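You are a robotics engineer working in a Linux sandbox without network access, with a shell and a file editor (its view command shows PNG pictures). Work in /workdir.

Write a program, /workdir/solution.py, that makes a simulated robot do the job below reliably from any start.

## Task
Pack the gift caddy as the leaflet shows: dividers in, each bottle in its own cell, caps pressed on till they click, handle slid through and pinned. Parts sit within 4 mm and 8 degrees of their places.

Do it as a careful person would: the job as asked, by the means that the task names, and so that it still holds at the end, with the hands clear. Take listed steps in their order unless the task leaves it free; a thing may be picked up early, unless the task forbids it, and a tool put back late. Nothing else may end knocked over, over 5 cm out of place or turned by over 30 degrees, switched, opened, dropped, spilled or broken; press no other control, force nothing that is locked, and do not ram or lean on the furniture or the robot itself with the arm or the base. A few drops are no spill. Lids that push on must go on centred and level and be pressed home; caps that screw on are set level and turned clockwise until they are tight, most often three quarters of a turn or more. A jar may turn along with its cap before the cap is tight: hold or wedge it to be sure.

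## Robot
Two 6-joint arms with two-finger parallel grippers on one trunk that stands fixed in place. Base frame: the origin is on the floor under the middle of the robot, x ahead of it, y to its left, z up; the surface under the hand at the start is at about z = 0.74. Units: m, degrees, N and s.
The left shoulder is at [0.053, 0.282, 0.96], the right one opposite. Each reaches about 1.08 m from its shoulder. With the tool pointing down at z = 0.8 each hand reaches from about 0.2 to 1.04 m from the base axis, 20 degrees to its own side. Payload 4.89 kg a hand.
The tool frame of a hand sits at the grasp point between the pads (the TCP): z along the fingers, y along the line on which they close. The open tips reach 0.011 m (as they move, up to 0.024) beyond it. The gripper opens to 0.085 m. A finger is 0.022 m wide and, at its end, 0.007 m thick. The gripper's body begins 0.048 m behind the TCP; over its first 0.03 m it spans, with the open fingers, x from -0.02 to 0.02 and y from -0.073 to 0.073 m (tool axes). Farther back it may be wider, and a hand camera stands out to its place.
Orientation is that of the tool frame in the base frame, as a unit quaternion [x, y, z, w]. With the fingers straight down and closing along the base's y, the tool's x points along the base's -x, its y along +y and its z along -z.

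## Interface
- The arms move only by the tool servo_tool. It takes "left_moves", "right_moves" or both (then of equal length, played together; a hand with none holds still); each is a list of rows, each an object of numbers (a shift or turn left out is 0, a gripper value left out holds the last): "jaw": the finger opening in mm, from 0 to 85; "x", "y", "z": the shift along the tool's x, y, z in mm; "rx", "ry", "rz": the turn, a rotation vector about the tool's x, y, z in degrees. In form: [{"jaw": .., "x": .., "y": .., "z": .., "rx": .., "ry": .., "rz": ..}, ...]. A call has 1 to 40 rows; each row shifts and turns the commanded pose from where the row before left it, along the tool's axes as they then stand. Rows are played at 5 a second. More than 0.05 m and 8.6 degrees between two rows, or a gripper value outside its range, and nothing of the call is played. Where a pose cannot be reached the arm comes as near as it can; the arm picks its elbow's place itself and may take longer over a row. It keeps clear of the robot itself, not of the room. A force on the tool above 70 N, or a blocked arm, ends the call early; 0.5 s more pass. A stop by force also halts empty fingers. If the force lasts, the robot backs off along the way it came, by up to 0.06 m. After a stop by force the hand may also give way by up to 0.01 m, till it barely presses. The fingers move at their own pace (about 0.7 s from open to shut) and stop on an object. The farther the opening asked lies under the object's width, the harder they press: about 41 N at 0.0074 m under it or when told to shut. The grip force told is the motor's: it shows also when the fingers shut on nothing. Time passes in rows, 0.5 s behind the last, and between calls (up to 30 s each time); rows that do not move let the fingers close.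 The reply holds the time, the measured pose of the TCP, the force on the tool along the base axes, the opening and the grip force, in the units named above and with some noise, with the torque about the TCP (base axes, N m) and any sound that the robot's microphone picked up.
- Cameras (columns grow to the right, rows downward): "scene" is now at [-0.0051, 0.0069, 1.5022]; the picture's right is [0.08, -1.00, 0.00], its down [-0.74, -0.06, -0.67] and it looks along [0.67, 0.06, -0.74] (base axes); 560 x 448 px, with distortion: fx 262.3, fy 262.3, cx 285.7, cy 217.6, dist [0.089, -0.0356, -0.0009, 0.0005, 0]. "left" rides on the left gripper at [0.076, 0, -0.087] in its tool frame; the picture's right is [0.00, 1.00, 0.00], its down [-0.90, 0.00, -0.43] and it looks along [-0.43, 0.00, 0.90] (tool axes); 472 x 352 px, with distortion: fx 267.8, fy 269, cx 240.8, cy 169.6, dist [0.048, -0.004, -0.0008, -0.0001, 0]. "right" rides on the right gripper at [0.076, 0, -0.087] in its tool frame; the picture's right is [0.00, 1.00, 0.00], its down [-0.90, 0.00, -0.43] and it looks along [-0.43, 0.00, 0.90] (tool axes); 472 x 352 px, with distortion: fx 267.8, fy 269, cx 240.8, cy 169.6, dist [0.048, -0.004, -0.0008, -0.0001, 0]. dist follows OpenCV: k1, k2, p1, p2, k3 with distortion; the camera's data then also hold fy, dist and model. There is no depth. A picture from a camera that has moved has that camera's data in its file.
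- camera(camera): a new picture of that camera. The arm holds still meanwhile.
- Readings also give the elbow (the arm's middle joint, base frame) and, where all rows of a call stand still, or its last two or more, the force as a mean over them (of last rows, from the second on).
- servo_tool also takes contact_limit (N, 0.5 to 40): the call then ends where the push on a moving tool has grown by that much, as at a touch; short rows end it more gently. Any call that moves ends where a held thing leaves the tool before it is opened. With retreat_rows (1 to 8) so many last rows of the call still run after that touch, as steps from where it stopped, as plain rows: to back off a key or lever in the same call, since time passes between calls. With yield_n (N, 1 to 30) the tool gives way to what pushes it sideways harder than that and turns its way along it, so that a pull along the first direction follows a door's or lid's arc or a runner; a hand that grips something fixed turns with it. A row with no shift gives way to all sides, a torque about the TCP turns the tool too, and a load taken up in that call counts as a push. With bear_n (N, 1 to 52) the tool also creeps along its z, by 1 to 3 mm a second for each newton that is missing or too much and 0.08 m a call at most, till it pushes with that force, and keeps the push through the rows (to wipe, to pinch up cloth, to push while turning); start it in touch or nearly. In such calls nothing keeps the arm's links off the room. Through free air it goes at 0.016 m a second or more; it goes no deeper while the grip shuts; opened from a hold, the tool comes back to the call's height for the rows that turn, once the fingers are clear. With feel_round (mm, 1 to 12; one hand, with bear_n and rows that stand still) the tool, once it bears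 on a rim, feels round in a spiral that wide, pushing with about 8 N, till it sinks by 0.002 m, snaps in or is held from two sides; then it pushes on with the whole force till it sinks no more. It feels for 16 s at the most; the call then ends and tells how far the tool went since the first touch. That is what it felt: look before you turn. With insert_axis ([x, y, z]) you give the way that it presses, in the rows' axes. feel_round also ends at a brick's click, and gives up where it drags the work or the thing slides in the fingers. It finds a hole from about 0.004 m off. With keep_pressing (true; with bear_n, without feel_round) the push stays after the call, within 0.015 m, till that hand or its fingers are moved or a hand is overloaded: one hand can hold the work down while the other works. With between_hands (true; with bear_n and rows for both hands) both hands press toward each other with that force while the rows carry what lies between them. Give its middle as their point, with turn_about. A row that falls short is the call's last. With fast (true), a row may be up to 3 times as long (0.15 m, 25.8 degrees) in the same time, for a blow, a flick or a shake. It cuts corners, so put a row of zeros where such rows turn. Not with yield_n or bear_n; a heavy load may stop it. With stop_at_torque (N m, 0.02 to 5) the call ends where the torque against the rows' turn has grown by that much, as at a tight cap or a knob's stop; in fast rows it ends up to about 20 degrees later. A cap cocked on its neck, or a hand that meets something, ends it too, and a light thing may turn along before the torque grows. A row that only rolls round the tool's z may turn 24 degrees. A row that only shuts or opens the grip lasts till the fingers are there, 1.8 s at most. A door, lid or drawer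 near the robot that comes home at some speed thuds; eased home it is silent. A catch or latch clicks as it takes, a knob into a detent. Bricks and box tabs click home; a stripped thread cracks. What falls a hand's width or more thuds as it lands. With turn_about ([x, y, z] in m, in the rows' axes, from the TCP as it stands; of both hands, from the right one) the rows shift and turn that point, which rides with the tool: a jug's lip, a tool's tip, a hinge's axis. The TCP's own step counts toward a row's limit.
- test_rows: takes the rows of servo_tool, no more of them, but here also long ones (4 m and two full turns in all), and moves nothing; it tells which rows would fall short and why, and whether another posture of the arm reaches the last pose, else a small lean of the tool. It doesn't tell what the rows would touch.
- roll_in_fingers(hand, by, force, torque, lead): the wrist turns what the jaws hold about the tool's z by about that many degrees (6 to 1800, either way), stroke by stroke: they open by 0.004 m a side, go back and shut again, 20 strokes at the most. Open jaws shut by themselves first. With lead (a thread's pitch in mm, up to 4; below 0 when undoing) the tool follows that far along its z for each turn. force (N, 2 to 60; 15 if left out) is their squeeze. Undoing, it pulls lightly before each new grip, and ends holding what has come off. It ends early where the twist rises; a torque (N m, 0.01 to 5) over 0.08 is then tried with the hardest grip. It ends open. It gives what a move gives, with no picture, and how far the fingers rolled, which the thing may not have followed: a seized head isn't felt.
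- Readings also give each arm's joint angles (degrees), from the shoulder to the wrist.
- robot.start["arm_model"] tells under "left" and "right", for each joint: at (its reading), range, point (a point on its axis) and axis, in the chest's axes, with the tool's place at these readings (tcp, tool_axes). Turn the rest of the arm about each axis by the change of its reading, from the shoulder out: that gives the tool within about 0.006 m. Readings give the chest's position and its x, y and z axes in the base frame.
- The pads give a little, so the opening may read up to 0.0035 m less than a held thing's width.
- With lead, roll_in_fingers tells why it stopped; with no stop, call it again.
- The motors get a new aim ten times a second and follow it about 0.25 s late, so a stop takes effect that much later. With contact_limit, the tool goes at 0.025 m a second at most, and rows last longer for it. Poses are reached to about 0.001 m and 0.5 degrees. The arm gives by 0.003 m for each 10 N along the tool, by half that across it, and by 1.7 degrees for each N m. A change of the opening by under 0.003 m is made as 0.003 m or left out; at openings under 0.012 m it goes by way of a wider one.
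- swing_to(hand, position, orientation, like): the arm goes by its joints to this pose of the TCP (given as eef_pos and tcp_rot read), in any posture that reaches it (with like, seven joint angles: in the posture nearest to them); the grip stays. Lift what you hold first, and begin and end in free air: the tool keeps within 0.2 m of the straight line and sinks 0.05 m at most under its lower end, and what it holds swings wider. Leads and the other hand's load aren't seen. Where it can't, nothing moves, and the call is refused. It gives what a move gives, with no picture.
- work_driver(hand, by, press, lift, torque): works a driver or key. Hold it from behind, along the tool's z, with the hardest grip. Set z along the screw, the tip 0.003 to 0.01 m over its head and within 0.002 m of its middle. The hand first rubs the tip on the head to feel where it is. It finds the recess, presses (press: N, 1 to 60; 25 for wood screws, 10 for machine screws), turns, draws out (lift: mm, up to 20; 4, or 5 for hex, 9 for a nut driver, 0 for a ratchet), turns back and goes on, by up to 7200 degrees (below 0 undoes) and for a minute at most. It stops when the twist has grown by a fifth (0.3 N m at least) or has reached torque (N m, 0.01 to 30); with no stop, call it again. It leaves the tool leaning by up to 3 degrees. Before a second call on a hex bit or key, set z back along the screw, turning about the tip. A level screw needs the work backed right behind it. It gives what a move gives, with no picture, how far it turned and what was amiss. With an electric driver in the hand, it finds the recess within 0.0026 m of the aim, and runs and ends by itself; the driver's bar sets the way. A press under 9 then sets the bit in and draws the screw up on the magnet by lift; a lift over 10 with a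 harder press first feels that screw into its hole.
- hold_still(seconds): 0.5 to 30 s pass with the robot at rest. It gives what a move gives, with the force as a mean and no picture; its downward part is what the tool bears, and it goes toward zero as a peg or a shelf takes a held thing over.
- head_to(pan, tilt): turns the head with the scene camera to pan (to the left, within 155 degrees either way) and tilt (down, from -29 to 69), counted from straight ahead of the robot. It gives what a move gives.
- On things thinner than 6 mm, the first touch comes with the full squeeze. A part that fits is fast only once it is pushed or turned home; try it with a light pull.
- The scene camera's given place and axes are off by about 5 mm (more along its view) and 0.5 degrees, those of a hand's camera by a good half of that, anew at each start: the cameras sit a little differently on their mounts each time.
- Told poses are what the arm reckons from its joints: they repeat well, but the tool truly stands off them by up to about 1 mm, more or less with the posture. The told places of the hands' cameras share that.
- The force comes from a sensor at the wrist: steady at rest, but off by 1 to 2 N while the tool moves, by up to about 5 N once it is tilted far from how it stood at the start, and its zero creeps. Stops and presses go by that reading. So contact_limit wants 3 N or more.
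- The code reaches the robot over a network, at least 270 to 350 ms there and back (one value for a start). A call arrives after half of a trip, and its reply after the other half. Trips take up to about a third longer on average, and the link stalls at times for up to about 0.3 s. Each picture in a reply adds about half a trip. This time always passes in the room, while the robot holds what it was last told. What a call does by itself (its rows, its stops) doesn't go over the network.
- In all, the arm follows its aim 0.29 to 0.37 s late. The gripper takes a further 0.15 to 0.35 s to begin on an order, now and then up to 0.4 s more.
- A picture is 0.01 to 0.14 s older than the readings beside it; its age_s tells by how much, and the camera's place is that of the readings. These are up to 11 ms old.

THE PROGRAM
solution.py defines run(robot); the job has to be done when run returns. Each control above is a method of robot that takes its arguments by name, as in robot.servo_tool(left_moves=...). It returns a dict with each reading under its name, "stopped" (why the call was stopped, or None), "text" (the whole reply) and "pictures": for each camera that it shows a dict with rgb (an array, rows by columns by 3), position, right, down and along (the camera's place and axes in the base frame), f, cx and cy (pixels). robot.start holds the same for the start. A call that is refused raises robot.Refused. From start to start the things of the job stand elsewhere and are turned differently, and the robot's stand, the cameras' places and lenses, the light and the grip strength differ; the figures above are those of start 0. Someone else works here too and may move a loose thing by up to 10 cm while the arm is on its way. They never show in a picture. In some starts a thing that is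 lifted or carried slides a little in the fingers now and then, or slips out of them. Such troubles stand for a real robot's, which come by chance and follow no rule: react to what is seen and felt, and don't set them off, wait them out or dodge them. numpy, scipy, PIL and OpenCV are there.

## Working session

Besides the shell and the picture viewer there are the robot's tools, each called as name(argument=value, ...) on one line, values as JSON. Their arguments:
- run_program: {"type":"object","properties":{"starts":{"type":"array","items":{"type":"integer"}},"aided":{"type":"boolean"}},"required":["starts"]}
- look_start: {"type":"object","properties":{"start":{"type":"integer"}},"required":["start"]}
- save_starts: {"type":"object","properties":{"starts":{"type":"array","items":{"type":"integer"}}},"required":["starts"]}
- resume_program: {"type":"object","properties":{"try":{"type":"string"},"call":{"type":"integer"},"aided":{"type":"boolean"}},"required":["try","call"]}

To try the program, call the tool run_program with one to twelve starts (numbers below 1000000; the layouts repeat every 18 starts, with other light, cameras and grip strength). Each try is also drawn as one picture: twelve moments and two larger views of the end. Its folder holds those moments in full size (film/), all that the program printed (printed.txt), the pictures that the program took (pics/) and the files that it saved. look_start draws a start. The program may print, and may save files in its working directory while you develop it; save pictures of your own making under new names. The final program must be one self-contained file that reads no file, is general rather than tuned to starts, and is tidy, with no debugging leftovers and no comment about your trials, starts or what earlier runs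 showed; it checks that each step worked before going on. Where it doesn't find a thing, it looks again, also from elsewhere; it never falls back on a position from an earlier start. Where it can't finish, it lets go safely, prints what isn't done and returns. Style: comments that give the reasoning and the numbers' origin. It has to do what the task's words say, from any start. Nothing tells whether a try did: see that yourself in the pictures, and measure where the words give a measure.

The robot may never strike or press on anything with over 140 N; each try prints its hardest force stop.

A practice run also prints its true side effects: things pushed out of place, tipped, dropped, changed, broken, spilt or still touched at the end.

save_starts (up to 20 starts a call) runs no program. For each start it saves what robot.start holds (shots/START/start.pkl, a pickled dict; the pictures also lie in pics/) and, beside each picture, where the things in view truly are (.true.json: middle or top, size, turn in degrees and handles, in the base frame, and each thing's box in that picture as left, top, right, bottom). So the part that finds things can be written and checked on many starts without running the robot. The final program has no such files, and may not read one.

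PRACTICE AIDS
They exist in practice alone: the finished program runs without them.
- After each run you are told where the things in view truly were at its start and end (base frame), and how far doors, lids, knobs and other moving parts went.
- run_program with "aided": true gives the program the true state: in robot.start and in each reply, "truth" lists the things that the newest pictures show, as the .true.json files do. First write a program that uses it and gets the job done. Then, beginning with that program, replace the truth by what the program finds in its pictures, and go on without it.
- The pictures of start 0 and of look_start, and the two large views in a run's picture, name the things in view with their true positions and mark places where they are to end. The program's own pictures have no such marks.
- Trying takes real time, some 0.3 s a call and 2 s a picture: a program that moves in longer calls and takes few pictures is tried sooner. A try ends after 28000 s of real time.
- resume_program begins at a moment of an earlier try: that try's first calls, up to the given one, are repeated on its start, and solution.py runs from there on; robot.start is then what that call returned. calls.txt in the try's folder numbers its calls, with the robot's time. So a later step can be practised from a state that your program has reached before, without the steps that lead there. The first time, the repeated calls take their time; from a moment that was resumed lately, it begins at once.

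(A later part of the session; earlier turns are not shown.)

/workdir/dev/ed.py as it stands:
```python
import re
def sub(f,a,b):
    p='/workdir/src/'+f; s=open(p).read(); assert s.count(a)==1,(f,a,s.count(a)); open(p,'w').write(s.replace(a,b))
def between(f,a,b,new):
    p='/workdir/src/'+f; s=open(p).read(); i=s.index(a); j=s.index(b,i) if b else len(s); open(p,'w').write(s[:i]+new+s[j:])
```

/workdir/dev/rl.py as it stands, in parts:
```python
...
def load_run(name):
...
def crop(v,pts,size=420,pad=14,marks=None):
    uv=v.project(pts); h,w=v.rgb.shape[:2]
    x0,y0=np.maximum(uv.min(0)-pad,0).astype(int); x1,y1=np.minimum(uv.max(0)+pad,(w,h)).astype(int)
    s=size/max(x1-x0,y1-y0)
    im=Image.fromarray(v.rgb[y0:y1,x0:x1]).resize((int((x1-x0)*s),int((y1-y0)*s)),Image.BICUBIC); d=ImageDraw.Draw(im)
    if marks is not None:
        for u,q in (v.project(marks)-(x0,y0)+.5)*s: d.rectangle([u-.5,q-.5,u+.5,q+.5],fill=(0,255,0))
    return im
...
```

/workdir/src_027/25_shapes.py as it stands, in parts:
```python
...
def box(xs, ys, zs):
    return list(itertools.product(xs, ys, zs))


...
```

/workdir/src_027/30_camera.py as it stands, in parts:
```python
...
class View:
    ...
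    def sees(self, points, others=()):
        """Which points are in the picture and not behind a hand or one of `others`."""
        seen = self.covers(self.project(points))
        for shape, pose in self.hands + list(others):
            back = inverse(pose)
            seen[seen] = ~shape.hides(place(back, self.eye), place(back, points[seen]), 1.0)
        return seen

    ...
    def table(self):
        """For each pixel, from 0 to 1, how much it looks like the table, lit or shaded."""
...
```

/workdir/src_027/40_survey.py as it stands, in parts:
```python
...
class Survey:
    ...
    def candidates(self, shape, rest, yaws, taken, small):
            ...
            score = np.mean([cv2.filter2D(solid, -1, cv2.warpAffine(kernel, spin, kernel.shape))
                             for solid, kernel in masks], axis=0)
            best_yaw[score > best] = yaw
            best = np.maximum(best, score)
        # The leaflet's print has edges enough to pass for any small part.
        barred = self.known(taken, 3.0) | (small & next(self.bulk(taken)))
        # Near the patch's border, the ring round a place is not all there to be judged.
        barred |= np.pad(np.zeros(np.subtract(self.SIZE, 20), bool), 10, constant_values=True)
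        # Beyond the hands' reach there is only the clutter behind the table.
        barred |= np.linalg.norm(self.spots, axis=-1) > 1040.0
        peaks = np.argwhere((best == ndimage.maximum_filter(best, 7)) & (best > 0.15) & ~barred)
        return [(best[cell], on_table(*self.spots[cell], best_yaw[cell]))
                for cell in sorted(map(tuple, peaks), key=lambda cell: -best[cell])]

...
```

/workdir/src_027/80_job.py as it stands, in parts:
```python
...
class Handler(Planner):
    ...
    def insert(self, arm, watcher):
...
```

run_program(starts=[80,81,82,83,84,85,86,87,88,89,90,91])

```text
start 80: the program ran to its end; ended at 1013 s after 437 calls; force stops 0; side effects: none; picture: runs/027_start80/film.png
truly, at the start (base frame, m): gift caddy middle [0.606, 0.238, 0.825], turned -99.0 degrees; long divider middle [0.595, 0.45, 0.771], turned -113.0 degrees; short divider middle [0.563, 0.464, 0.771], turned -113.0 degrees; short divider middle [0.53, 0.477, 0.771], turned -113.0 degrees; purple soy miniature middle [0.712, -0.046, 0.802], turned -3.0 degrees; red chilli oil miniature middle [0.697, -0.175, 0.802], turned -115.0 degrees; yellow sesame oil miniature middle [0.787, -0.28, 0.802], turned 118.0 degrees; blue vinegar miniature middle [0.612, -0.013, 0.802], turned 43.0 degrees; green pepper oil miniature middle [0.802, 0.061, 0.802], turned 138.0 degrees; white rice wine miniature middle [0.787, 0.198, 0.802], turned -14.0 degrees; caddy handle middle [0.766, 0.425, 0.748], turned 117.0 degrees; handle pin middle [0.477, 0.169, 0.749], turned -66.0 degrees; gift cap middle [0.555, -0.251, 0.75], turned -118.0 degrees; gift cap middle [0.545, 0.079, 0.75], turned -77.0 degrees; gift cap middle [0.46, 0.061, 0.75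], turned 138.0 degrees; gift cap middle [0.761, -0.181, 0.75], turned 39.0 degrees
truly, at the end (base frame, m): gift caddy middle [0.624, 0.151, 0.825], turned -29.0 degrees; purple soy miniature middle [0.573, 0.153, 0.81], turned -51.0 degrees; red chilli oil miniature middle [0.612, 0.13, 0.81], turned 78.0 degrees; yellow sesame oil miniature middle [0.653, 0.108, 0.81], turned 105.0 degrees; blue vinegar miniature middle [0.596, 0.194, 0.81], turned -152.0 degrees; green pepper oil miniature middle [0.635, 0.172, 0.81], turned 109.0 degrees; white rice wine miniature middle [0.676, 0.149, 0.81], turned 122.0 degrees; caddy handle middle [0.623, 0.152, 0.891], turned -29.0 degrees; handle pin middle [0.697, 0.111, 0.903], turned 141.0 degrees; gift cap middle [0.573, 0.153, 0.865], turned -147.0 degrees; gift cap middle [0.612, 0.13, 0.865], turned -1.0 degrees; gift cap middle [0.653, 0.108, 0.865], turned -65.0 degrees; gift cap middle [0.635, 0.172, 0.865], turned 47.0 degrees; gift cap middle [0.596, 0.194, 0.865], turned -104.0 degrees; gift cap middle [0.676, 0.149, 0.865], turned -30.0 degrees; divider holder middle [0.563, 0.464, 0.75], turned -113.0 degrees
The caddy is packed.

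start 81: the program ran to its end; ended at 921 s after 404 calls; force stops 0; side effects: none; picture: runs/027_start81/film.png
truly, at the start (base frame, m): gift caddy middle [0.807, 0.12, 0.825], turned 76.0 degrees; long divider middle [0.593, 0.459, 0.771], turned -98.0 degrees; short divider middle [0.558, 0.464, 0.771], turned -98.0 degrees; short divider middle [0.523, 0.469, 0.771], turned -98.0 degrees; purple soy miniature middle [0.724, 0.298, 0.802], turned -3.0 degrees; red chilli oil miniature middle [0.768, -0.118, 0.802], turned 170.0 degrees; yellow sesame oil miniature middle [0.539, 0.022, 0.802], turned -159.0 degrees; blue vinegar miniature middle [0.948, -0.058, 0.802], turned 66.0 degrees; green pepper oil miniature middle [0.61, 0.184, 0.802], turned 75.0 degrees; white rice wine miniature middle [0.655, -0.205, 0.802], turned -136.0 degrees; caddy handle middle [0.786, 0.432, 0.748], turned 85.0 degrees; handle pin middle [0.681, 0.4, 0.749], turned 108.0 degrees; gift cap middle [0.573, -0.179, 0.75], turned 112.0 degrees; gift cap middle [0.692, -0.069, 0.75], turned -24.0 degrees; gift cap middle [0.596, 0.3, 0.75], turned 57.0 degrees; gift cap middle [0.543, 0.279, 0.75], turned -81.0 degrees
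truly, at the end (base frame, m): gift caddy middle [0.715, 0.029, 0.825], turned -15.0 degrees; purple soy miniature middle [0.665, 0.019, 0.81], turned -32.0 degrees; red chilli oil miniature middle [0.709, 0.008, 0.81], turned -161.0 degrees; yellow sesame oil miniature middle [0.753, -0.005, 0.81], turned 22.0 degrees; caddy handle middle [0.713, 0.03, 0.891], turned -15.0 degrees; handle pin middle [0.795, 0.008, 0.903], turned 48.0 degrees; gift cap middle [0.709, 0.008, 0.865], turned 142.0 degrees; gift cap middle [0.753, -0.005, 0.865], turned -84.0 degrees; gift cap middle [0.665, 0.019, 0.865], turned -167.0 degrees; gift cap middle [0.721, 0.051, 0.865], turned 40.0 degrees; gift cap middle [0.764, 0.039, 0.865], turned 110.0 degrees; divider holder middle [0.558, 0.464, 0.75], turned -99.0 degrees
Setback: the fingers missed the cap.
The caddy is packed.

start 82: the program ran to its end; ended at 985 s after 426 calls; force stops 0; side effects: none; picture: runs/027_start82/film.png
truly, at the start (base frame, m): gift caddy middle [0.763, 0.053, 0.825], turned -100.0 degrees; long divider middle [0.699, 0.347, 0.771], turned -83.0 degrees; short divider middle [0.664, 0.343, 0.771], turned -83.0 degrees; short divider middle [0.629, 0.339, 0.771], turned -83.0 degrees; purple soy miniature middle [0.957, 0.071, 0.802], turned -34.0 degrees; red chilli oil miniature middle [0.721, -0.083, 0.802], turned 2.0 degrees; yellow sesame oil miniature middle [0.657, -0.194, 0.802], turned 174.0 degrees; blue vinegar miniature middle [0.571, -0.345, 0.802], turned -109.0 degrees; green pepper oil miniature middle [0.779, -0.198, 0.802], turned -176.0 degrees; white rice wine miniature middle [0.616, -0.027, 0.802], turned -157.0 degrees; caddy handle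 middle [0.896, 0.239, 0.748], turned -153.0 degrees; handle pin middle [0.554, 0.365, 0.749], turned -32.0 degrees; gift cap middle [0.795, -0.115, 0.75], turned 31.0 degrees; gift cap middle [0.937, -0.171, 0.75], turned 7.0 degrees; gift cap middle [0.574, -0.134, 0.75], turned 5.0 degrees; gift cap middle [0.598, 0.092, 0.75], turned 60.0 degrees
truly, at the end (base frame, m): gift caddy middle [0.702, 0.06, 0.825], turned -90.0 degrees; purple soy miniature middle [0.68, 0.105, 0.81], turned 11.0 degrees; red chilli oil miniature middle [0.679, 0.061, 0.81], turned 92.0 degrees; yellow sesame oil miniature middle [0.679, 0.015, 0.81], turned 98.0 degrees; blue vinegar miniature middle [0.726, 0.107, 0.81], turned -4.0 degrees; green pepper oil miniature middle [0.724, 0.058, 0.81], turned 93.0 degrees; white rice wine miniature middle [0.725, 0.014, 0.81], turned -128.0 degrees; caddy handle middle [0.702, 0.062, 0.891], turned -90.0 degrees; handle pin middle [0.702, -0.022, 0.903], turned 164.0 degrees; gift cap middle [0.68, 0.105, 0.865], turned 89.0 degrees; gift cap middle [0.679, 0.061, 0.865], turned -128.0 degrees; gift cap middle [0.726, 0.107, 0.865], turned 115.0 degrees; gift cap middle [0.725, 0.014, 0.865], turned 174.0 degrees; gift cap middle [0.679, 0.015, 0.865], turned 23.0 degrees; divider holder middle [0.664, 0.343, 0.75], turned -83.0 degrees
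Setback: the fingers missed the cap.
The caddy is packed.

start 83: the program ran to its end; ended at 928 s after 383 calls; force stops 0; side effects: none; picture: runs/027_start83/film.png
truly, at the start (base frame, m): gift caddy middle [0.83, 0.193, 0.825], turned -91.0 degrees; long divider middle [0.668, 0.309, 0.771], turned -124.0 degrees; short divider middle [0.639, 0.328, 0.771], turned -124.0 degrees; short divider middle [0.61, 0.348, 0.771], turned -124.0 degrees; purple soy miniature middle [0.641, -0.064, 0.802], turned 164.0 degrees; red chilli oil miniature middle [0.722, -0.219, 0.802], turned 135.0 degrees; yellow sesame oil miniature middle [0.71, 0.169, 0.802], turned 22.0 degrees; blue vinegar miniature middle [0.911, -0.174, 0.802], turned -172.0 degrees; green pepper oil miniature middle [0.638, 0.113, 0.802], turned 170.0 degrees; white rice wine miniature middle [0.712, -0.142, 0.802], turned 174.0 degrees; caddy handle middle [0.852, 0.471, 0.748], turned 84.0 degrees; handle pin middle [0.697, 0.012, 0.749], turned -58.0 degrees; gift cap middle [0.534, -0.074, 0.75], turned 3.0 degrees; gift cap middle [0.505, 0.087, 0.75], turned -68.0 degrees; gift cap middle [0.828, -0.211, 0.75], turned -51.0 degrees; gift cap middle [0.636, -0.208, 0.75], turned 52.0 degrees
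truly, at the end (base frame, m): gift caddy middle [0.551, -0.209, 0.825], turned -91.0 degrees; short divider middle [0.552, -0.186, 0.773], turned 0.0 degrees; short divider middle [0.551, -0.232, 0.773], turned 0.0 degrees; purple soy miniature middle [0.529, -0.164, 0.81], turned 59.0 degrees; red chilli oil miniature middle [0.528, -0.21, 0.81], turned 90.0 degrees; yellow sesame oil miniature middle [0.528, -0.256, 0.81], turned -54.0 degrees; blue vinegar miniature middle [0.575, -0.164, 0.81], turned 112.0 degrees; green pepper oil miniature middle [0.574, -0.21, 0.81], turned 80.0 degrees; white rice wine miniature middle [0.574, -0.255, 0.81], turned -112.0 degrees; caddy handle middle [0.552, -0.207, 0.891], turned -91.0 degrees; handle pin middle [0.551, -0.292, 0.903], turned 26.0 degrees; gift cap middle [0.574, -0.255, 0.865], turned 3.0 degrees; gift cap middle [0.575, -0.164, 0.865], turned -142.0 degrees; gift cap middle [0.529, -0.164, 0.865], turned -141.0 degrees; gift cap middle [0.528, -0.256, 0.865], turned 156.0 degrees; gift cap middle [0.574, -0.21, 0.865], turned 170.0 degrees
The caddy is packed.

start 84: the program ran to its end; ended at 762 s after 464 calls; force stops 0; side effects: none; picture: runs/027_start84/film.png
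truly, at the start (base frame, m): gift caddy middle [0.658, 0.219, 0.825], turned 140.0 degrees; long divider middle [0.566, 0.438, 0.771], turned -90.0 degrees; short divider middle [0.531, 0.438, 0.771], turned -90.0 degrees; short divider middle [0.496, 0.438, 0.771], turned -90.0 degrees; purple soy miniature middle [0.636, -0.104, 0.802], turned -139.0 degrees; red chilli oil miniature middle [0.667, 0.073, 0.802], turned -42.0 degrees; yellow sesame oil miniature middle [0.561, -0.012, 0.802], turned -55.0 degrees; blue vinegar miniature middle [0.734, -0.008, 0.802], turned 84.0 degrees; green pepper oil miniature middle [0.745, -0.112, 0.802], turned 83.0 degrees; white rice wine miniature middle [0.556, -0.195, 0.802], turned 94.0 degrees; caddy handle middle [0.691, 0.481, 0.748], turned 128.0 degrees; handle pin middle [0.444, 0.071, 0.749], turned -146.0 degrees; gift cap middle [0.658, -0.21, 0.75], turned 120.0 degrees; gift cap middle [0.84, 0.15, 0.75], turned -26.0 degrees; gift cap middle [0.541, -0.145, 0.75], turned -6.0 degrees; gift cap middle [0.504, 0.186, 0.75], turned -59.0 degrees
truly, at the end (base frame, m): gift caddy middle [0.596, 0.149, 0.825], turned -120.0 degrees; long divider middle [0.596, 0.149, 0.773], turned -120.0 degrees; short divider middle [0.608, 0.168, 0.773], turned 150.0 degrees; short divider middle [0.517, 0.264, 0.784], turned 121.0 degrees; purple soy miniature middle [0.636, -0.104, 0.802], turned -139.0 degrees; red chilli oil miniature middle [0.667, 0.073, 0.802], turned -42.0 degrees; yellow sesame oil miniature middle [0.561, -0.012, 0.802], turned -55.0 degrees; blue vinegar miniature middle [0.734, -0.008, 0.802], turned 84.0 degrees; green pepper oil miniature middle [0.745, -0.112, 0.802], turned 83.0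 degrees; white rice wine miniature middle [0.556, -0.195, 0.802], turned 94.0 degrees; caddy handle middle [0.691, 0.481, 0.748], turned 128.0 degrees; handle pin middle [0.444, 0.071, 0.749], turned -146.0 degrees; gift cap middle [0.658, -0.21, 0.75], turned 120.0 degrees; gift cap middle [0.84, 0.15, 0.75], turned -26.0 degrees; gift cap middle [0.541, -0.145, 0.75], turned -6.0 degrees; gift cap middle [0.504, 0.186, 0.75], turned -59.0 degrees
Setback: the caddy slipped out of the fingers.
Setback: the short divider slipped out of the fingers.
Setback: the short divider is not to be seen.
Setback: the short divider is not to be seen.
Setback: the short divider is not to be seen.
Setback: the short divider is not to be seen.
Setback: the short divider is not to be seen.
Giving up, as a step failed 6 times.
Not packed: short divider, blue bottle, green bottle, white bottle, purple bottle, red bottle, yellow bottle, cap, cap, cap, cap, cap, cap, handle, pin.

start 85: the program ran to its end; ended at 922 s after 392 calls; force stops 0; side effects: none; picture: runs/027_start85/film.png
truly, at the start (base frame, m): gift caddy middle [0.798, 0.22, 0.825], turned -49.0 degrees; long divider middle [0.624, 0.467, 0.771], turned -91.0 degrees; short divider middle [0.589, 0.468, 0.771], turned -91.0 degrees; short divider middle [0.554, 0.468, 0.771], turned -91.0 degrees; purple soy miniature middle [0.584, -0.181, 0.802], turned 168.0 degrees; red chilli oil miniature middle [0.879, 0.066, 0.802], turned 33.0 degrees; yellow sesame oil miniature middle [0.802, 0.045, 0.802], turned 80.0 degrees; blue vinegar miniature middle [0.719, -0.237, 0.802], turned 115.0 degrees; green pepper oil miniature middle [0.635, 0.001, 0.802], turned -63.0 degrees; white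 rice wine miniature middle [0.642, 0.082, 0.802], turned -77.0 degrees; caddy handle middle [0.768, 0.393, 0.748], turned 158.0 degrees; handle pin middle [0.591, 0.248, 0.749], turned 121.0 degrees; gift cap middle [0.731, 0.045, 0.75], turned -91.0 degrees; gift cap middle [0.893, -0.227, 0.75], turned -24.0 degrees; gift cap middle [0.62, -0.092, 0.75], turned 152.0 degrees; gift cap middle [0.793, -0.074, 0.75], turned 169.0 degrees
truly, at the end (base frame, m): gift caddy middle [0.61, 0.151, 0.825], turned -120.0 degrees; purple soy miniature middle [0.611, 0.202, 0.81], turned -147.0 degrees; red chilli oil miniature middle [0.59, 0.162, 0.81], turned 94.0 degrees; yellow sesame oil miniature middle [0.565, 0.121, 0.81], turned -25.0 degrees; blue vinegar miniature middle [0.653, 0.18, 0.81], turned -170.0 degrees; green pepper oil miniature middle [0.628, 0.139, 0.81], turned -18.0 degrees; white rice wine miniature middle [0.606, 0.099, 0.81], turned 178.0 degrees; caddy handle middle [0.61, 0.152, 0.891], turned -120.0 degrees; handle pin middle [0.568, 0.078, 0.903], turned 160.0 degrees; gift cap middle [0.59, 0.162, 0.865], turned 119.0 degrees; gift cap middle [0.606, 0.099, 0.865], turned 21.0 degrees; gift cap middle [0.628, 0.139, 0.865], turned -12.0 degrees; gift cap middle [0.611, 0.202, 0.865], turned -161.0 degrees; gift cap middle [0.565, 0.121, 0.865], turned 33.0 degrees; gift cap middle [0.653, 0.18, 0.865], turned 86.0 degrees; divider holder middle [0.589, 0.468, 0.75], turned -91.0 degrees
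The caddy is packed.

start 86: the program ran to its end; ended at 907 s after 368 calls; force stops 0; side effects: none; picture: runs/027_start86/film.png
truly, at the start (base frame, m): gift caddy middle [0.621, 0.186, 0.825], turned 176.0 degrees; long divider middle [0.628, 0.394, 0.771], turned -93.0 degrees; short divider middle [0.593, 0.395, 0.771], turned -93.0 degrees; short divider middle [0.558, 0.397, 0.771], turned -93.0 degrees; purple soy miniature middle [0.762, 0.088, 0.802], turned 159.0 degrees; red chilli oil miniature middle [0.781, -0.256, 0.802], turned 61.0 degrees; yellow sesame oil miniature middle [0.603, -0.043, 0.802], turned 145.0 degrees; blue vinegar miniature middle [0.837, 0.004, 0.802], turned -8.0 degrees; green pepper oil miniature middle [0.529, 0.025, 0.802], turned 21.0 degrees; white rice wine miniature middle [0.739, -0.332, 0.802], turned 39.0 degrees; caddy handle middle [0.765, 0.488, 0.748], turned 77.0 degrees; handle pin middle [0.757, 0.181, 0.749], turned 137.0 degrees; gift cap middle [0.7, 0.085, 0.75], turned 33.0 degrees; gift cap middle [0.822, -0.052, 0.75], turned -116.0 degrees; gift cap middle [0.642, -0.146, 0.75], turned 84.0 degrees; gift cap middle [0.685, -0.242, 0.75], turned -33.0 degrees
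truly, at the end (base frame, m): gift caddy middle [0.611, 0.151, 0.825], turned -121.0 degrees; purple soy miniature middle [0.613, 0.202, 0.81], turned 23.0 degrees; red chilli oil miniature middle [0.591, 0.163, 0.81], turned 75.0 degrees; yellow sesame oil miniature middle [0.567, 0.123, 0.81], turned 39.0 degrees; blue vinegar miniature middle [0.655, 0.179, 0.81], turned -114.0 degrees; green pepper oil miniature middle [0.631, 0.14, 0.81], turned 51.0 degrees; white rice wine miniature middle [0.608, 0.1, 0.81], turned 83.0 degrees; caddy handle middle [0.612, 0.153, 0.891], turned -121.0 degrees; handle pin middle [0.568, 0.079, 0.903], turned 149.0 degrees; gift cap middle [0.608, 0.1, 0.865], turned -58.0 degrees; gift cap middle [0.591, 0.163, 0.865], turned -102.0 degrees; gift cap middle [0.567, 0.123, 0.865], turned -33.0 degrees; gift cap middle [0.631, 0.14, 0.865], turned 27.0 degrees; gift cap middle [0.655, 0.179, 0.865], turned -102.0 degrees; gift cap middle [0.613, 0.202, 0.865], turned 135.0 degrees; divider holder middle [0.593, 0.395, 0.75], turned -92.0 degrees
The caddy is packed.

start 87: the program ran to its end; ended at 939 s after 398 calls; force stops 0; side effects: none; picture: runs/027_start87/film.png
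truly, at the start (base frame, m): gift caddy middle [0.659, 0.079, 0.825], turned -95.0 degrees; long divider middle [0.554, 0.325, 0.771], turned -106.0 degrees; short divider middle [0.52, 0.334, 0.771], turned -106.0 degrees; short divider middle [0.487, 0.344, 0.771], turned -106.0 degrees; purple soy miniature middle [0.554, 0.07, 0.802], turned 23.0 degrees; red chilli oil miniature middle [0.622, -0.152, 0.802], turned -169.0 degrees; yellow sesame oil miniature middle [0.508, -0.318, 0.802], turned 153.0 degrees; blue vinegar miniature middle [0.588, -0.085, 0.802], turned 16.0 degrees; green pepper oil miniature middle [0.797, 0.092, 0.802], turned 52.0 degrees; white rice wine miniature middle [0.845, -0.317, 0.802], turned -4.0 degrees; caddy handle middle [0.721, 0.229, 0.748], turned -1.0 degrees; handle pin middle [0.655, 0.325, 0.749], turned -93.0 degrees; gift cap middle [0.468, 0.127, 0.75], turned 128.0 degrees; gift cap middle [0.749, -0.183, 0.75], turned 37.0 degrees; gift cap middle [0.634, -0.323, 0.75], turned 169.0 degrees; gift cap middle [0.467, -0.233, 0.75], turned 70.0 degrees
truly, at the end (base frame, m): gift caddy middle [0.642, 0.09, 0.825], turned -90.0 degrees; long divider middle [0.642, 0.09, 0.773], turned 90.0 degrees; short divider middle [0.642, 0.113, 0.773], turned 0.0 degrees; short divider middle [0.642, 0.067, 0.773], turned 0.0 degrees; purple soy miniature middle [0.62, 0.136, 0.81], turned -6.0 degrees; red chilli oil miniature middle [0.619, 0.091, 0.81], turned -123.0 degrees; yellow sesame oil miniature middle [0.619, 0.044, 0.81], turned -102.0 degrees; blue vinegar miniature middle [0.665, 0.136, 0.81], turned 120.0 degrees; green pepper oil miniature middle [0.666, 0.09, 0.81], turned -38.0 degrees; white rice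 wine miniature middle [0.665, 0.045, 0.81], turned 71.0 degrees; caddy handle middle [0.642, 0.092, 0.891], turned -90.0 degrees; handle pin middle [0.643, 0.006, 0.903], turned 180.0 degrees; gift cap middle [0.665, 0.136, 0.865], turned -125.0 degrees; gift cap middle [0.666, 0.09, 0.865], turned -38.0 degrees; gift cap middle [0.619, 0.044, 0.865], turned -71.0 degrees; gift cap middle [0.619, 0.091, 0.865], turned 114.0 degrees
The caddy is packed.

start 88: the program ran to its end; ended at 776 s after 469 calls; force stops 0; side effects: none; picture: runs/027_start88/film.png
truly, at the start (base frame, m): gift caddy middle [0.812, 0.118, 0.825], turned -136.0 degrees; long divider middle [0.734, 0.406, 0.771], turned -93.0 degrees; short divider middle [0.699, 0.407, 0.771], turned -93.0 degrees; short divider middle [0.664, 0.409, 0.771], turned -93.0 degrees; purple soy miniature middle [0.718, -0.128, 0.802], turned -148.0 degrees; red chilli oil miniature middle [0.795, -0.303, 0.802], turned -50.0 degrees; yellow sesame oil miniature middle [0.83, -0.071, 0.802], turned 153.0 degrees; blue vinegar miniature middle [0.689, -0.267, 0.802], turned -165.0 degrees; green pepper oil miniature middle [0.852, -0.159, 0.802], turned -54.0 degrees; white rice wine miniature middle [0.641, -0.137, 0.802], turned -17.0 degrees; caddy handle middle [0.881, 0.461, 0.748], turned 133.0 degrees; handle pin middle [0.722, 0.257, 0.749], turned 59.0 degrees; gift cap middle [0.963, -0.108, 0.75], turned 71.0 degrees; gift cap middle [0.874, -0.351, 0.75], turned -47.0 degrees; gift cap middle [0.738, -0.025, 0.75], turned 174.0 degrees; gift cap middle [0.62, -0.214, 0.75], turned -40.0 degrees
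truly, at the end (base frame, m): gift caddy middle [0.655, 0.105, 0.825], turned -90.0 degrees; long divider middle [0.724, 0.401, 0.762], turned -93.0 degrees; short divider middle [0.663, 0.109, 0.75], turned 91.0 degrees; short divider middle [0.663, 0.409, 0.771], turned -93.0 degrees; purple soy miniature middle [0.718, -0.128, 0.802], turned -148.0 degrees; red chilli oil miniature middle [0.795, -0.303, 0.802], turned -50.0 degrees; yellow sesame oil miniature middle [0.83, -0.071, 0.802], turned 153.0 degrees; blue vinegar miniature middle [0.689, -0.267, 0.802], turned -165.0 degrees; green pepper oil miniature middle [0.852, -0.159, 0.802], turned -54.0 degrees; white rice wine miniature middle [0.641, -0.137, 0.802], turned -17.0 degrees; caddy handle middle [0.881, 0.461, 0.748], turned 133.0 degrees; handle pin middle [0.722, 0.257, 0.749], turned 59.0 degrees; gift cap middle [0.963, -0.108, 0.75], turned 71.0 degrees; gift cap middle [0.874, -0.351, 0.75], turned -47.0 degrees; gift cap middle [0.738, -0.025, 0.75], turned 174.0 degrees; gift cap middle [0.62, -0.214, 0.75], turned -40.0 degrees
Setback: the fingers missed the caddy.
Setback: the long divider slipped out of the fingers.
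Setback: the fingers met something beside the long divider.
Setback: the fingers met something beside the long divider.
Setback: the fingers met something beside the long divider.
Setback: the fingers met something beside the long divider.
Setback: the long divider is not right home.
Giving up, as a step failed 6 times.
Not packed: long divider, short divider, short divider, blue bottle, green bottle, white bottle, purple bottle, red bottle, yellow bottle, cap, cap, cap, cap, cap, cap, handle, pin.

start 89: the program ran to its end; ended at 1099 s after 497 calls; force stops 0; side effects: none; picture: runs/027_start89/film.png
truly, at the start (base frame, m): gift caddy middle [0.607, 0.221, 0.825], turned -60.0 degrees; long divider middle [0.685, 0.46, 0.771], turned -90.0 degrees; short divider middle [0.65, 0.46, 0.771], turned -90.0 degrees; short divider middle [0.615, 0.46, 0.771], turned -90.0 degrees; purple soy miniature middle [0.819, 0.117, 0.802], turned -80.0 degrees; red chilli oil miniature middle [0.83, -0.194, 0.802], turned 129.0 degrees; yellow sesame oil miniature middle [0.735, 0.034, 0.802], turned -121.0 degrees; blue vinegar miniature middle [0.818, -0.305, 0.802], turned -153.0 degrees; green pepper oil miniature middle [0.669, 0.005, 0.802], turned -178.0 degrees; white rice wine miniature middle [0.846, -0.075, 0.802], turned 133.0 degrees; caddy handle middle [0.919, 0.285, 0.748], turned -127.0 degrees; handle pin middle [0.565, 0.443, 0.749], turned 161.0 degrees; gift cap middle [0.835, 0.062, 0.75], turned -10.0 degrees; gift cap middle [0.596, -0.026, 0.75], turned -151.0 degrees; gift cap middle [0.623, -0.238, 0.75], turned -28.0 degrees; gift cap middle [0.649, 0.068, 0.75], turned -33.0 degrees
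truly, at the end (base frame, m): gift caddy middle [0.61, 0.222, 0.825], turned -57.0 degrees; purple soy miniature middle [0.565, 0.25, 0.81], turned 28.0 degrees; red chilli oil miniature middle [0.59, 0.209, 0.81], turned 24.0 degrees; yellow sesame oil miniature middle [0.617, 0.171, 0.81], turned -164.0 degrees; blue vinegar miniature middle [0.606, 0.274, 0.81], turned 179.0 degrees; green pepper oil miniature middle [0.63, 0.234, 0.81], turned 95.0 degrees; white rice wine miniature middle [0.655, 0.196, 0.81], turned 120.0 degrees; caddy handle middle [0.609, 0.224, 0.891], turned -57.0 degrees; handle pin middle [0.655, 0.153, 0.903], turned 45.0 degrees; gift cap middle [0.655, 0.196, 0.865], turned 119.0 degrees; gift cap middle [0.565, 0.25, 0.865], turned 151.0 degrees; gift cap middle [0.617, 0.171, 0.865], turned -54.0 degrees; gift cap middle [0.59, 0.209, 0.865], turned 149.0 degrees; gift cap middle [0.606, 0.274, 0.865], turned 37.0 degrees; gift cap middle [0.63, 0.234, 0.865], turned -138.0 degrees; divider holder middle [0.65, 0.46, 0.75], turned -90.0 degrees
Setback: the cap is not where it was.
Setback: the handle slipped out of the fingers.
Setback: the pin slipped out of the fingers.
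The caddy is packed.

start 90: the program ran to its end; ended at 893 s after 367 calls; force stops 0; side effects: none; picture: runs/027_start90/film.png
truly, at the start (base frame, m): gift caddy middle [0.805, 0.104, 0.825], turned 179.0 degrees; long divider middle [0.625, 0.432, 0.771], turned -91.0 degrees; short divider middle [0.59, 0.433, 0.771], turned -91.0 degrees; short divider middle [0.555, 0.434, 0.771], turned -91.0 degrees; purple soy miniature middle [0.541, -0.069, 0.802], turned 170.0 degrees; red chilli oil miniature middle [0.618, -0.166, 0.802], turned -137.0 degrees; yellow sesame oil miniature middle [0.731, 0.011, 0.802], turned 165.0 degrees; blue vinegar miniature middle [0.627, -0.237, 0.802], turned -30.0 degrees; green pepper oil miniature middle [0.804, 0.227, 0.802], turned -35.0 degrees; white rice wine miniature middle [0.821, -0.098, 0.802], turned -57.0 degrees; caddy handle middle [0.76, 0.487, 0.748], turned 148.0 degrees; handle pin middle [0.776, 0.348, 0.749], turned -5.0 degrees; gift cap middle [0.729, -0.102, 0.75], turned 22.0 degrees; gift cap middle [0.623, 0.161, 0.75], turned -115.0 degrees; gift cap middle [0.6, 0.071, 0.75], turned -154.0 degrees; gift cap middle [0.651, -0.002, 0.75], turned -7.0 degrees
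truly, at the end (base frame, m): gift caddy middle [0.535, 0.195, 0.825], turned -90.0 degrees; purple soy miniature middle [0.513, 0.242, 0.81], turned -115.0 degrees; red chilli oil miniature middle [0.513, 0.194, 0.81], turned 179.0 degrees; yellow sesame oil miniature middle [0.512, 0.15, 0.81], turned -90.0 degrees; blue vinegar miniature middle [0.559, 0.239, 0.81], turned -105.0 degrees; green pepper oil miniature middle [0.559, 0.194, 0.81], turned -125.0 degrees; white rice wine miniature middle [0.559, 0.148, 0.81], turned -162.0 degrees; caddy handle middle [0.535, 0.196, 0.891], turned -90.0 degrees; handle pin middle [0.535, 0.111, 0.903], turned -180.0 degrees; gift cap middle [0.513, 0.194, 0.865], turned -22.0 degrees; gift cap middle [0.559, 0.148, 0.865], turned -40.0 degrees; gift cap middle [0.559, 0.239, 0.865], turned -124.0 degrees; gift cap middle [0.512, 0.15, 0.865], turned -67.0 degrees; gift cap middle [0.559, 0.194, 0.865], turned -123.0 degrees; gift cap middle [0.513, 0.242, 0.865], turned 119.0 degrees; divider holder middle [0.591, 0.433, 0.75], turned -92.0 degrees
The caddy is packed.

start 91: the program ran to its end; ended at 1319 s after 518 calls; force stops 0; side effects: none; picture: runs/027_start91/film.png
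truly, at the start (base frame, m): gift caddy middle [0.879, -0.045, 0.825], turned 167.0 degrees; long divider middle [0.7, 0.488, 0.771], turned -85.0 degrees; short divider middle [0.665, 0.485, 0.771], turned -85.0 degrees; short divider middle [0.63, 0.482, 0.771], turned -85.0 degrees; purple soy miniature middle [0.907, 0.133, 0.802], turned -71.0 degrees; red chilli oil miniature middle [0.896, -0.259, 0.802], turned 67.0 degrees; yellow sesame oil miniature middle [0.617, -0.119, 0.802], turned -125.0 degrees; blue vinegar miniature middle [0.659, 0.12, 0.802], turned -28.0 degrees; green pepper oil miniature middle [1.032, -0.142, 0.802], turned -118.0 degrees; white rice wine miniature middle [0.871, 0.207, 0.802], turned 48.0 degrees; caddy handle middle [0.915, 0.562, 0.748], turned 115.0 degrees; handle pin middle [0.55, 0.497, 0.749], turned 154.0 degrees; gift cap middle [0.699, 0.229, 0.75], turned -154.0 degrees; gift cap middle [0.734, -0.154, 0.75], turned 95.0 degrees; gift cap middle [0.718, 0.014, 0.75], turned -97.0 degrees; gift cap middle [0.76, -0.293, 0.75], turned 32.0 degrees
truly, at the end (base frame, m): gift caddy middle [0.579, 0.183, 0.825], turned -89.0 degrees; long divider middle [0.579, 0.183, 0.773], turned 91.0 degrees; short divider middle [0.579, 0.159, 0.773], turned -180.0 degrees; short divider middle [0.579, 0.206, 0.773], turned 1.0 degrees; purple soy miniature middle [0.907, 0.133, 0.802], turned -71.0 degrees; red chilli oil miniature middle [0.896, -0.259, 0.802], turned 67.0 degrees; yellow sesame oil miniature middle [0.617, -0.119, 0.802], turned -125.0 degrees; blue vinegar miniature middle [0.602, 0.229, 0.81], turned 168.0 degrees; green pepper oil miniature middle [1.032, -0.142, 0.802], turned -118.0 degrees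; white rice wine miniature middle [0.871, 0.207, 0.802], turned 48.0 degrees; caddy handle middle [0.915, 0.562, 0.748], turned 115.0 degrees; handle pin middle [0.55, 0.497, 0.749], turned 154.0 degrees; gift cap middle [0.699, 0.229, 0.75], turned -154.0 degrees; gift cap middle [0.734, -0.154, 0.75], turned 95.0 degrees; gift cap middle [0.718, 0.014, 0.75], turned -97.0 degrees; gift cap middle [0.76, -0.293, 0.75], turned 32.0 degrees
Setback: the green bottle is not to be seen.
Setback: the green bottle is not to be seen.
Setback: the green bottle is not to be seen.
Setback: the green bottle is not to be seen.
Setback: the green bottle is not to be seen.
Setback: the green bottle is not to be seen.
Giving up, as a step failed 6 times.
Not packed: green bottle, white bottle, purple bottle, red bottle, yellow bottle, cap, cap, cap, cap, cap, cap, handle, pin.
```

```bash
cd /workdir
python3 - <<'E'
import sys; sys.path.insert(0,'dev')
from ed import *
sub('40_survey.py','''        # Beyond the hands' reach there is only the clutter behind the table.
        barred |= np.linalg.norm(self.spots, axis=-1) > 1040.0
''','')
E
for s in 84 88; do echo == $s; grep -n "TROUBLE\|=== step\|grasp\|said\|stop \|survey" runs/027_start$s/log.txt | cut -c1-170 | head -32; done; cat dev/pp.py dev/h11.py
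```

```text
== 84
1:[0 0s] === step 0
184:[22 25s] survey: missing []
185:[22 25s] === step 1
189:[27 64s]   grasp [-0.3  0.1 -0.3 -0.   0.1  0. ] w 9.9 [-1.   0.8  1. ]
191:[29 68s]    stop left stopped in row 4 (left hand): the held thing left the tool; the commanded p [ 0.3 -0.2 -0.7]
192:[29 68s] TROUBLE the caddy slipped out of the fingers
223:[55 98s] survey: missing []
227:[60 118s]   grasp [-0.9  0.1  0.3 -0.2 -0.4 -0.3] w 9.9 [-0.4  1.   0.1]
232:[64 130s]    stop left stopped in row 13 (left hand): the force on the tool changed by as much as  [ 0.1 -0.5 -2.9]
235:[67 133s] === step 2
240:[72 143s]   grasp [-0.2 -0.1  0.  -0.   0.1  0. ] w 3.8 [0.2 0.  0.6]
262:[86 173s] === step 3
268:[92 190s]   grasp [-0.1 -0.5 -0.1  0.1  0.  -0.4] w 3.8 [ 0.2  0.4 -1.2]
290:[107 224s] === step 4
296:[113 242s]   grasp [ 0.1  0.5  0.1  0.1 -0.3  0.1] w 3.8 [-0.4  1.5 -1.4]
298:[115 248s]    said ['heard: thud']
299:[115 248s]    stop left stopped in row 18 (left hand): the held thing left the tool; the commanded  [-0.6  0.3 -0.1]
300:[115 248s] TROUBLE the short divider slipped out of the fingers
322:[141 278s] survey: missing ['short divider']
341:[163 310s] survey: missing ['short divider']
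360:[185 343s] survey: missing ['short divider']
361:[185 343s] TROUBLE the short divider is not to be seen
382:[210 379s] survey: missing ['short divider']
401:[232 411s] survey: missing ['short divider']
420:[254 444s] survey: missing ['short divider']
421:[254 444s] TROUBLE the short divider is not to be seen
442:[279 480s] survey: missing ['short divider']
461:[301 512s] survey: missing ['short divider']
480:[323 545s] survey: missing ['short divider']
481:[323 545s] TROUBLE the short divider is not to be seen
502:[348 581s] survey: missing ['short divider']
521:[370 613s] survey: missing ['short divider']
== 88
1:[0 0s] === step 0
184:[22 26s] survey: missing []
185:[22 26s] === step 1
189:[27 66s]   grasp [-0.3  0.4 -0.5 -0.3  0.1 -0. ] w 0.0 [-0.8  0.4  0.4]
190:[28 68s] TROUBLE the fingers missed the caddy
222:[54 100s] survey: missing []
226:[59 122s]   grasp [ 0.1 -0.3 -0.   0.   0.   0.1] w 10.0 [-0.3  0.1  0. ]
231:[63 133s]    stop left stopped in row 14 (left hand): the force on the tool changed by as much as  [-0.6 -0.3 -2.5]
234:[66 137s] === step 2
239:[71 148s]   grasp [ 0.2  0.  -0.3 -0.1 -0.1 -0.1] w 4.0 [-0.3  1.1 -0.6]
241:[73 153s]    said ['heard: thud']
242:[73 153s]    stop left stopped in row 8 (left hand): the held thing left the tool; the commanded p [ 0.3  0.6 -0.3]
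243:[73 153s] TROUBLE the long divider slipped out of the fingers
263:[99 184s] survey: missing ['short divider']
280:[121 216s] survey: missing ['short divider']
297:[143 250s] survey: missing ['short divider']
302:[147 266s]    stop left stopped in row 8 (left hand): the force on the tool changed by as much as w [3.  1.2 1.5]
303:[147 266s] TROUBLE the fingers met something beside the long divider
325:[173 298s] survey: missing ['long divider']
344:[195 331s] survey: missing ['long divider']
361:[217 364s] survey: missing ['short divider']
366:[221 380s]    stop left stopped in row 8 (left hand): the force on the tool changed by as much as w [2.3 1.1 0.6]
367:[221 380s] TROUBLE the fingers met something beside the long divider
389:[247 412s] survey: missing ['long divider']
408:[269 445s] survey: missing ['long divider']
425:[291 479s] survey: missing ['short divider']
430:[295 495s]    stop left stopped in row 8 (left hand): the force on the tool changed by as much as w [1.9 0.9 2. ]
431:[295 495s] TROUBLE the fingers met something beside the long divider
451:[321 527s] survey: missing ['short divider']
470:[343 560s] survey: missing ['long divider']
487:[365 594s] survey: missing ['short divider']
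492:[369 610s]    stop left stopped in row 8 (left hand): the force on the tool changed by as much as w [2.8 1.  2. ]
"""pp.py RUN cols item.. : tile pictures by call number (from log.pkl), fN = fit N, FN = film N"""
import sys,pickle,glob; from PIL import Image,ImageDraw
d=sys.argv[1]; cols=int(sys.argv[2]); ims=[]
log=pickle.load(open(f'/workdir/runs/{d}/log.pkl','rb')); base=log[0][1].get('base',0)
for a in sys.argv[3:]:
    if a[0]=='F': im=Image.open(sorted(glob.glob(f'/workdir/runs/{d}/film/*'))[int(a[1:])]).convert('RGB')
    elif a[0]=='f': im=Image.open(f'/workdir/runs/{d}/fits/{int(a[1:]):03d}.png')
    else:
        n,*c=a.split(':'); k=int(n)-base
        while log[k][0]!='camera': k+=1
        im=Image.fromarray(list(log[k][2]['pictures'].values())[0]['rgb'])
        if c:
            x0,y0,x1,y1=map(int,c[0].split(',')); im=im.crop((x0,y0,x1,y1)); s=352/im.height; im=im.resize((int(im.width*s),352),Image.BICUBIC)
        ImageDraw.Draw(im).text((2,2),str(k+base),fill=(255,255,0))
    ims.append(im)
rows=[ims[i:i+cols] for i in range(0,len(ims),cols)]
W=Image.new('RGB',(max(sum(i.width+3 for i in r) for r in rows),sum(max(i.height for i in r)+3 for r in rows))); y=0
for r in rows:
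    x=0
    for i in r: W.paste(i,(x,y)); x+=i.width+3
    y+=max(i.height for i in r)+3
W.save('/workdir/pics/a.png')
from rl import *
log,views,st=load_run(sys.argv[1]); c=np.array(list(map(float,sys.argv[2:5]))); a,b=int(sys.argv[5]),int(sys.argv[6]); ims=[]
for k,v in views.items():
    if a<=k<=b and v.sees(c[None])[0] and np.linalg.norm(v.eye-c)<(float(sys.argv[7]) if len(sys.argv)>7 else 620):
        im=crop(v,c+np.array(box((-16,16),(-16,16),(-12,14))),200,2); ImageDraw.Draw(im).text((2,2),f'{k} {(v.eye-c).round().astype(int).tolist()}',fill=(255,255,0)); ims.append(im)
W=Image.new('RGB',(1000,200*(-(-len(ims)//5))))
for i,im in enumerate(ims): W.paste(im,(200*(i%5),200*(i//5)))
W.save('/workdir/pics/a.png')
```

```bash
cd /workdir/dev && cat lib.py | head -20; cat > h13.py <<'E'
"""h13.py RUN x y z half call_a call_b n : crops round a point, nearest n views"""
from rl import *
log,views,st=load_run(sys.argv[1]); c=np.array(list(map(float,sys.argv[2:5]))); h=float(sys.argv[5]); a,b,n=map(int,sys.argv[6:9]); ims=[]
vs=sorted([(np.linalg.norm(v.eye-c),k,v) for k,v in views.items() if a<=k<=b and v.sees(c[None])[0]])[:n]
for _,k,v in vs:
    im=crop(v,c+np.array(box((-h,h),(-h,h),(-40,40))),300,2); ImageDraw.Draw(im).text((2,2),f'{k} {(v.eye-c).round().astype(int).tolist()}',fill=(255,255,0)); ims.append(im)
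W=Image.new('RGB',(1200,300*(-(-len(ims)//4))))
for i,im in enumerate(ims): W.paste(im,(300*(i%4),300*(i//4)))
W.save('/workdir/pics/'+(sys.argv[9] if len(sys.argv)>9 else 'a')+'.png')
E
python3 h13.py 027_start84 517 264 784 50 119 185 4 a; python3 h13.py 027_start88 700 401 762 90 77 143 8 b
python3 - <<'E'
from PIL import Image
a,b=Image.open('/workdir/pics/a.png'),Image.open('/workdir/pics/b.png'); W=Image.new('RGB',(1200,900)); W.paste(a,(0,0)); W.paste(b,(0,300)); W.save('/workdir/pics/a.png')
E
```

```text
import glob,pickle,sys,time
src=''.join(open(f).read() for f in sorted(glob.glob('/workdir/src/*.py')))
open('/workdir/dev/_all.py','w').write(src)
sys.path.insert(0,'/workdir/dev')
from _all import *
from PIL import Image, ImageDraw
np.set_printoptions(suppress=True,linewidth=200,precision=2)
def tcp_of(r,h):
    T=shift(*np.multiply(r[h+'_eef_pos'],1000)); T[:3,:3]=Rotation.from_quat(r[h+'_tcp_rot']).as_matrix(); return T
def six(T): return np.r_[T[:3,3],rotvec(T)]
def tile(ims,out,cols):
    ims=[Image.fromarray(i) if isinstance(i,np.ndarray) else i for i in ims]
    rows=[ims[i:i+cols] for i in range(0,len(ims),cols)]
    W=Image.new('RGB',(max(sum(i.width+3 for i in r) for r in rows),sum(max(i.height for i in r)+3 for r in rows)))
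    y=0
    for r in rows:
        x=0
        for i in r: W.paste(i,(x,y)); x+=i.width+3
        y+=max(i.height for i in r)+3
    W.save(out)
```

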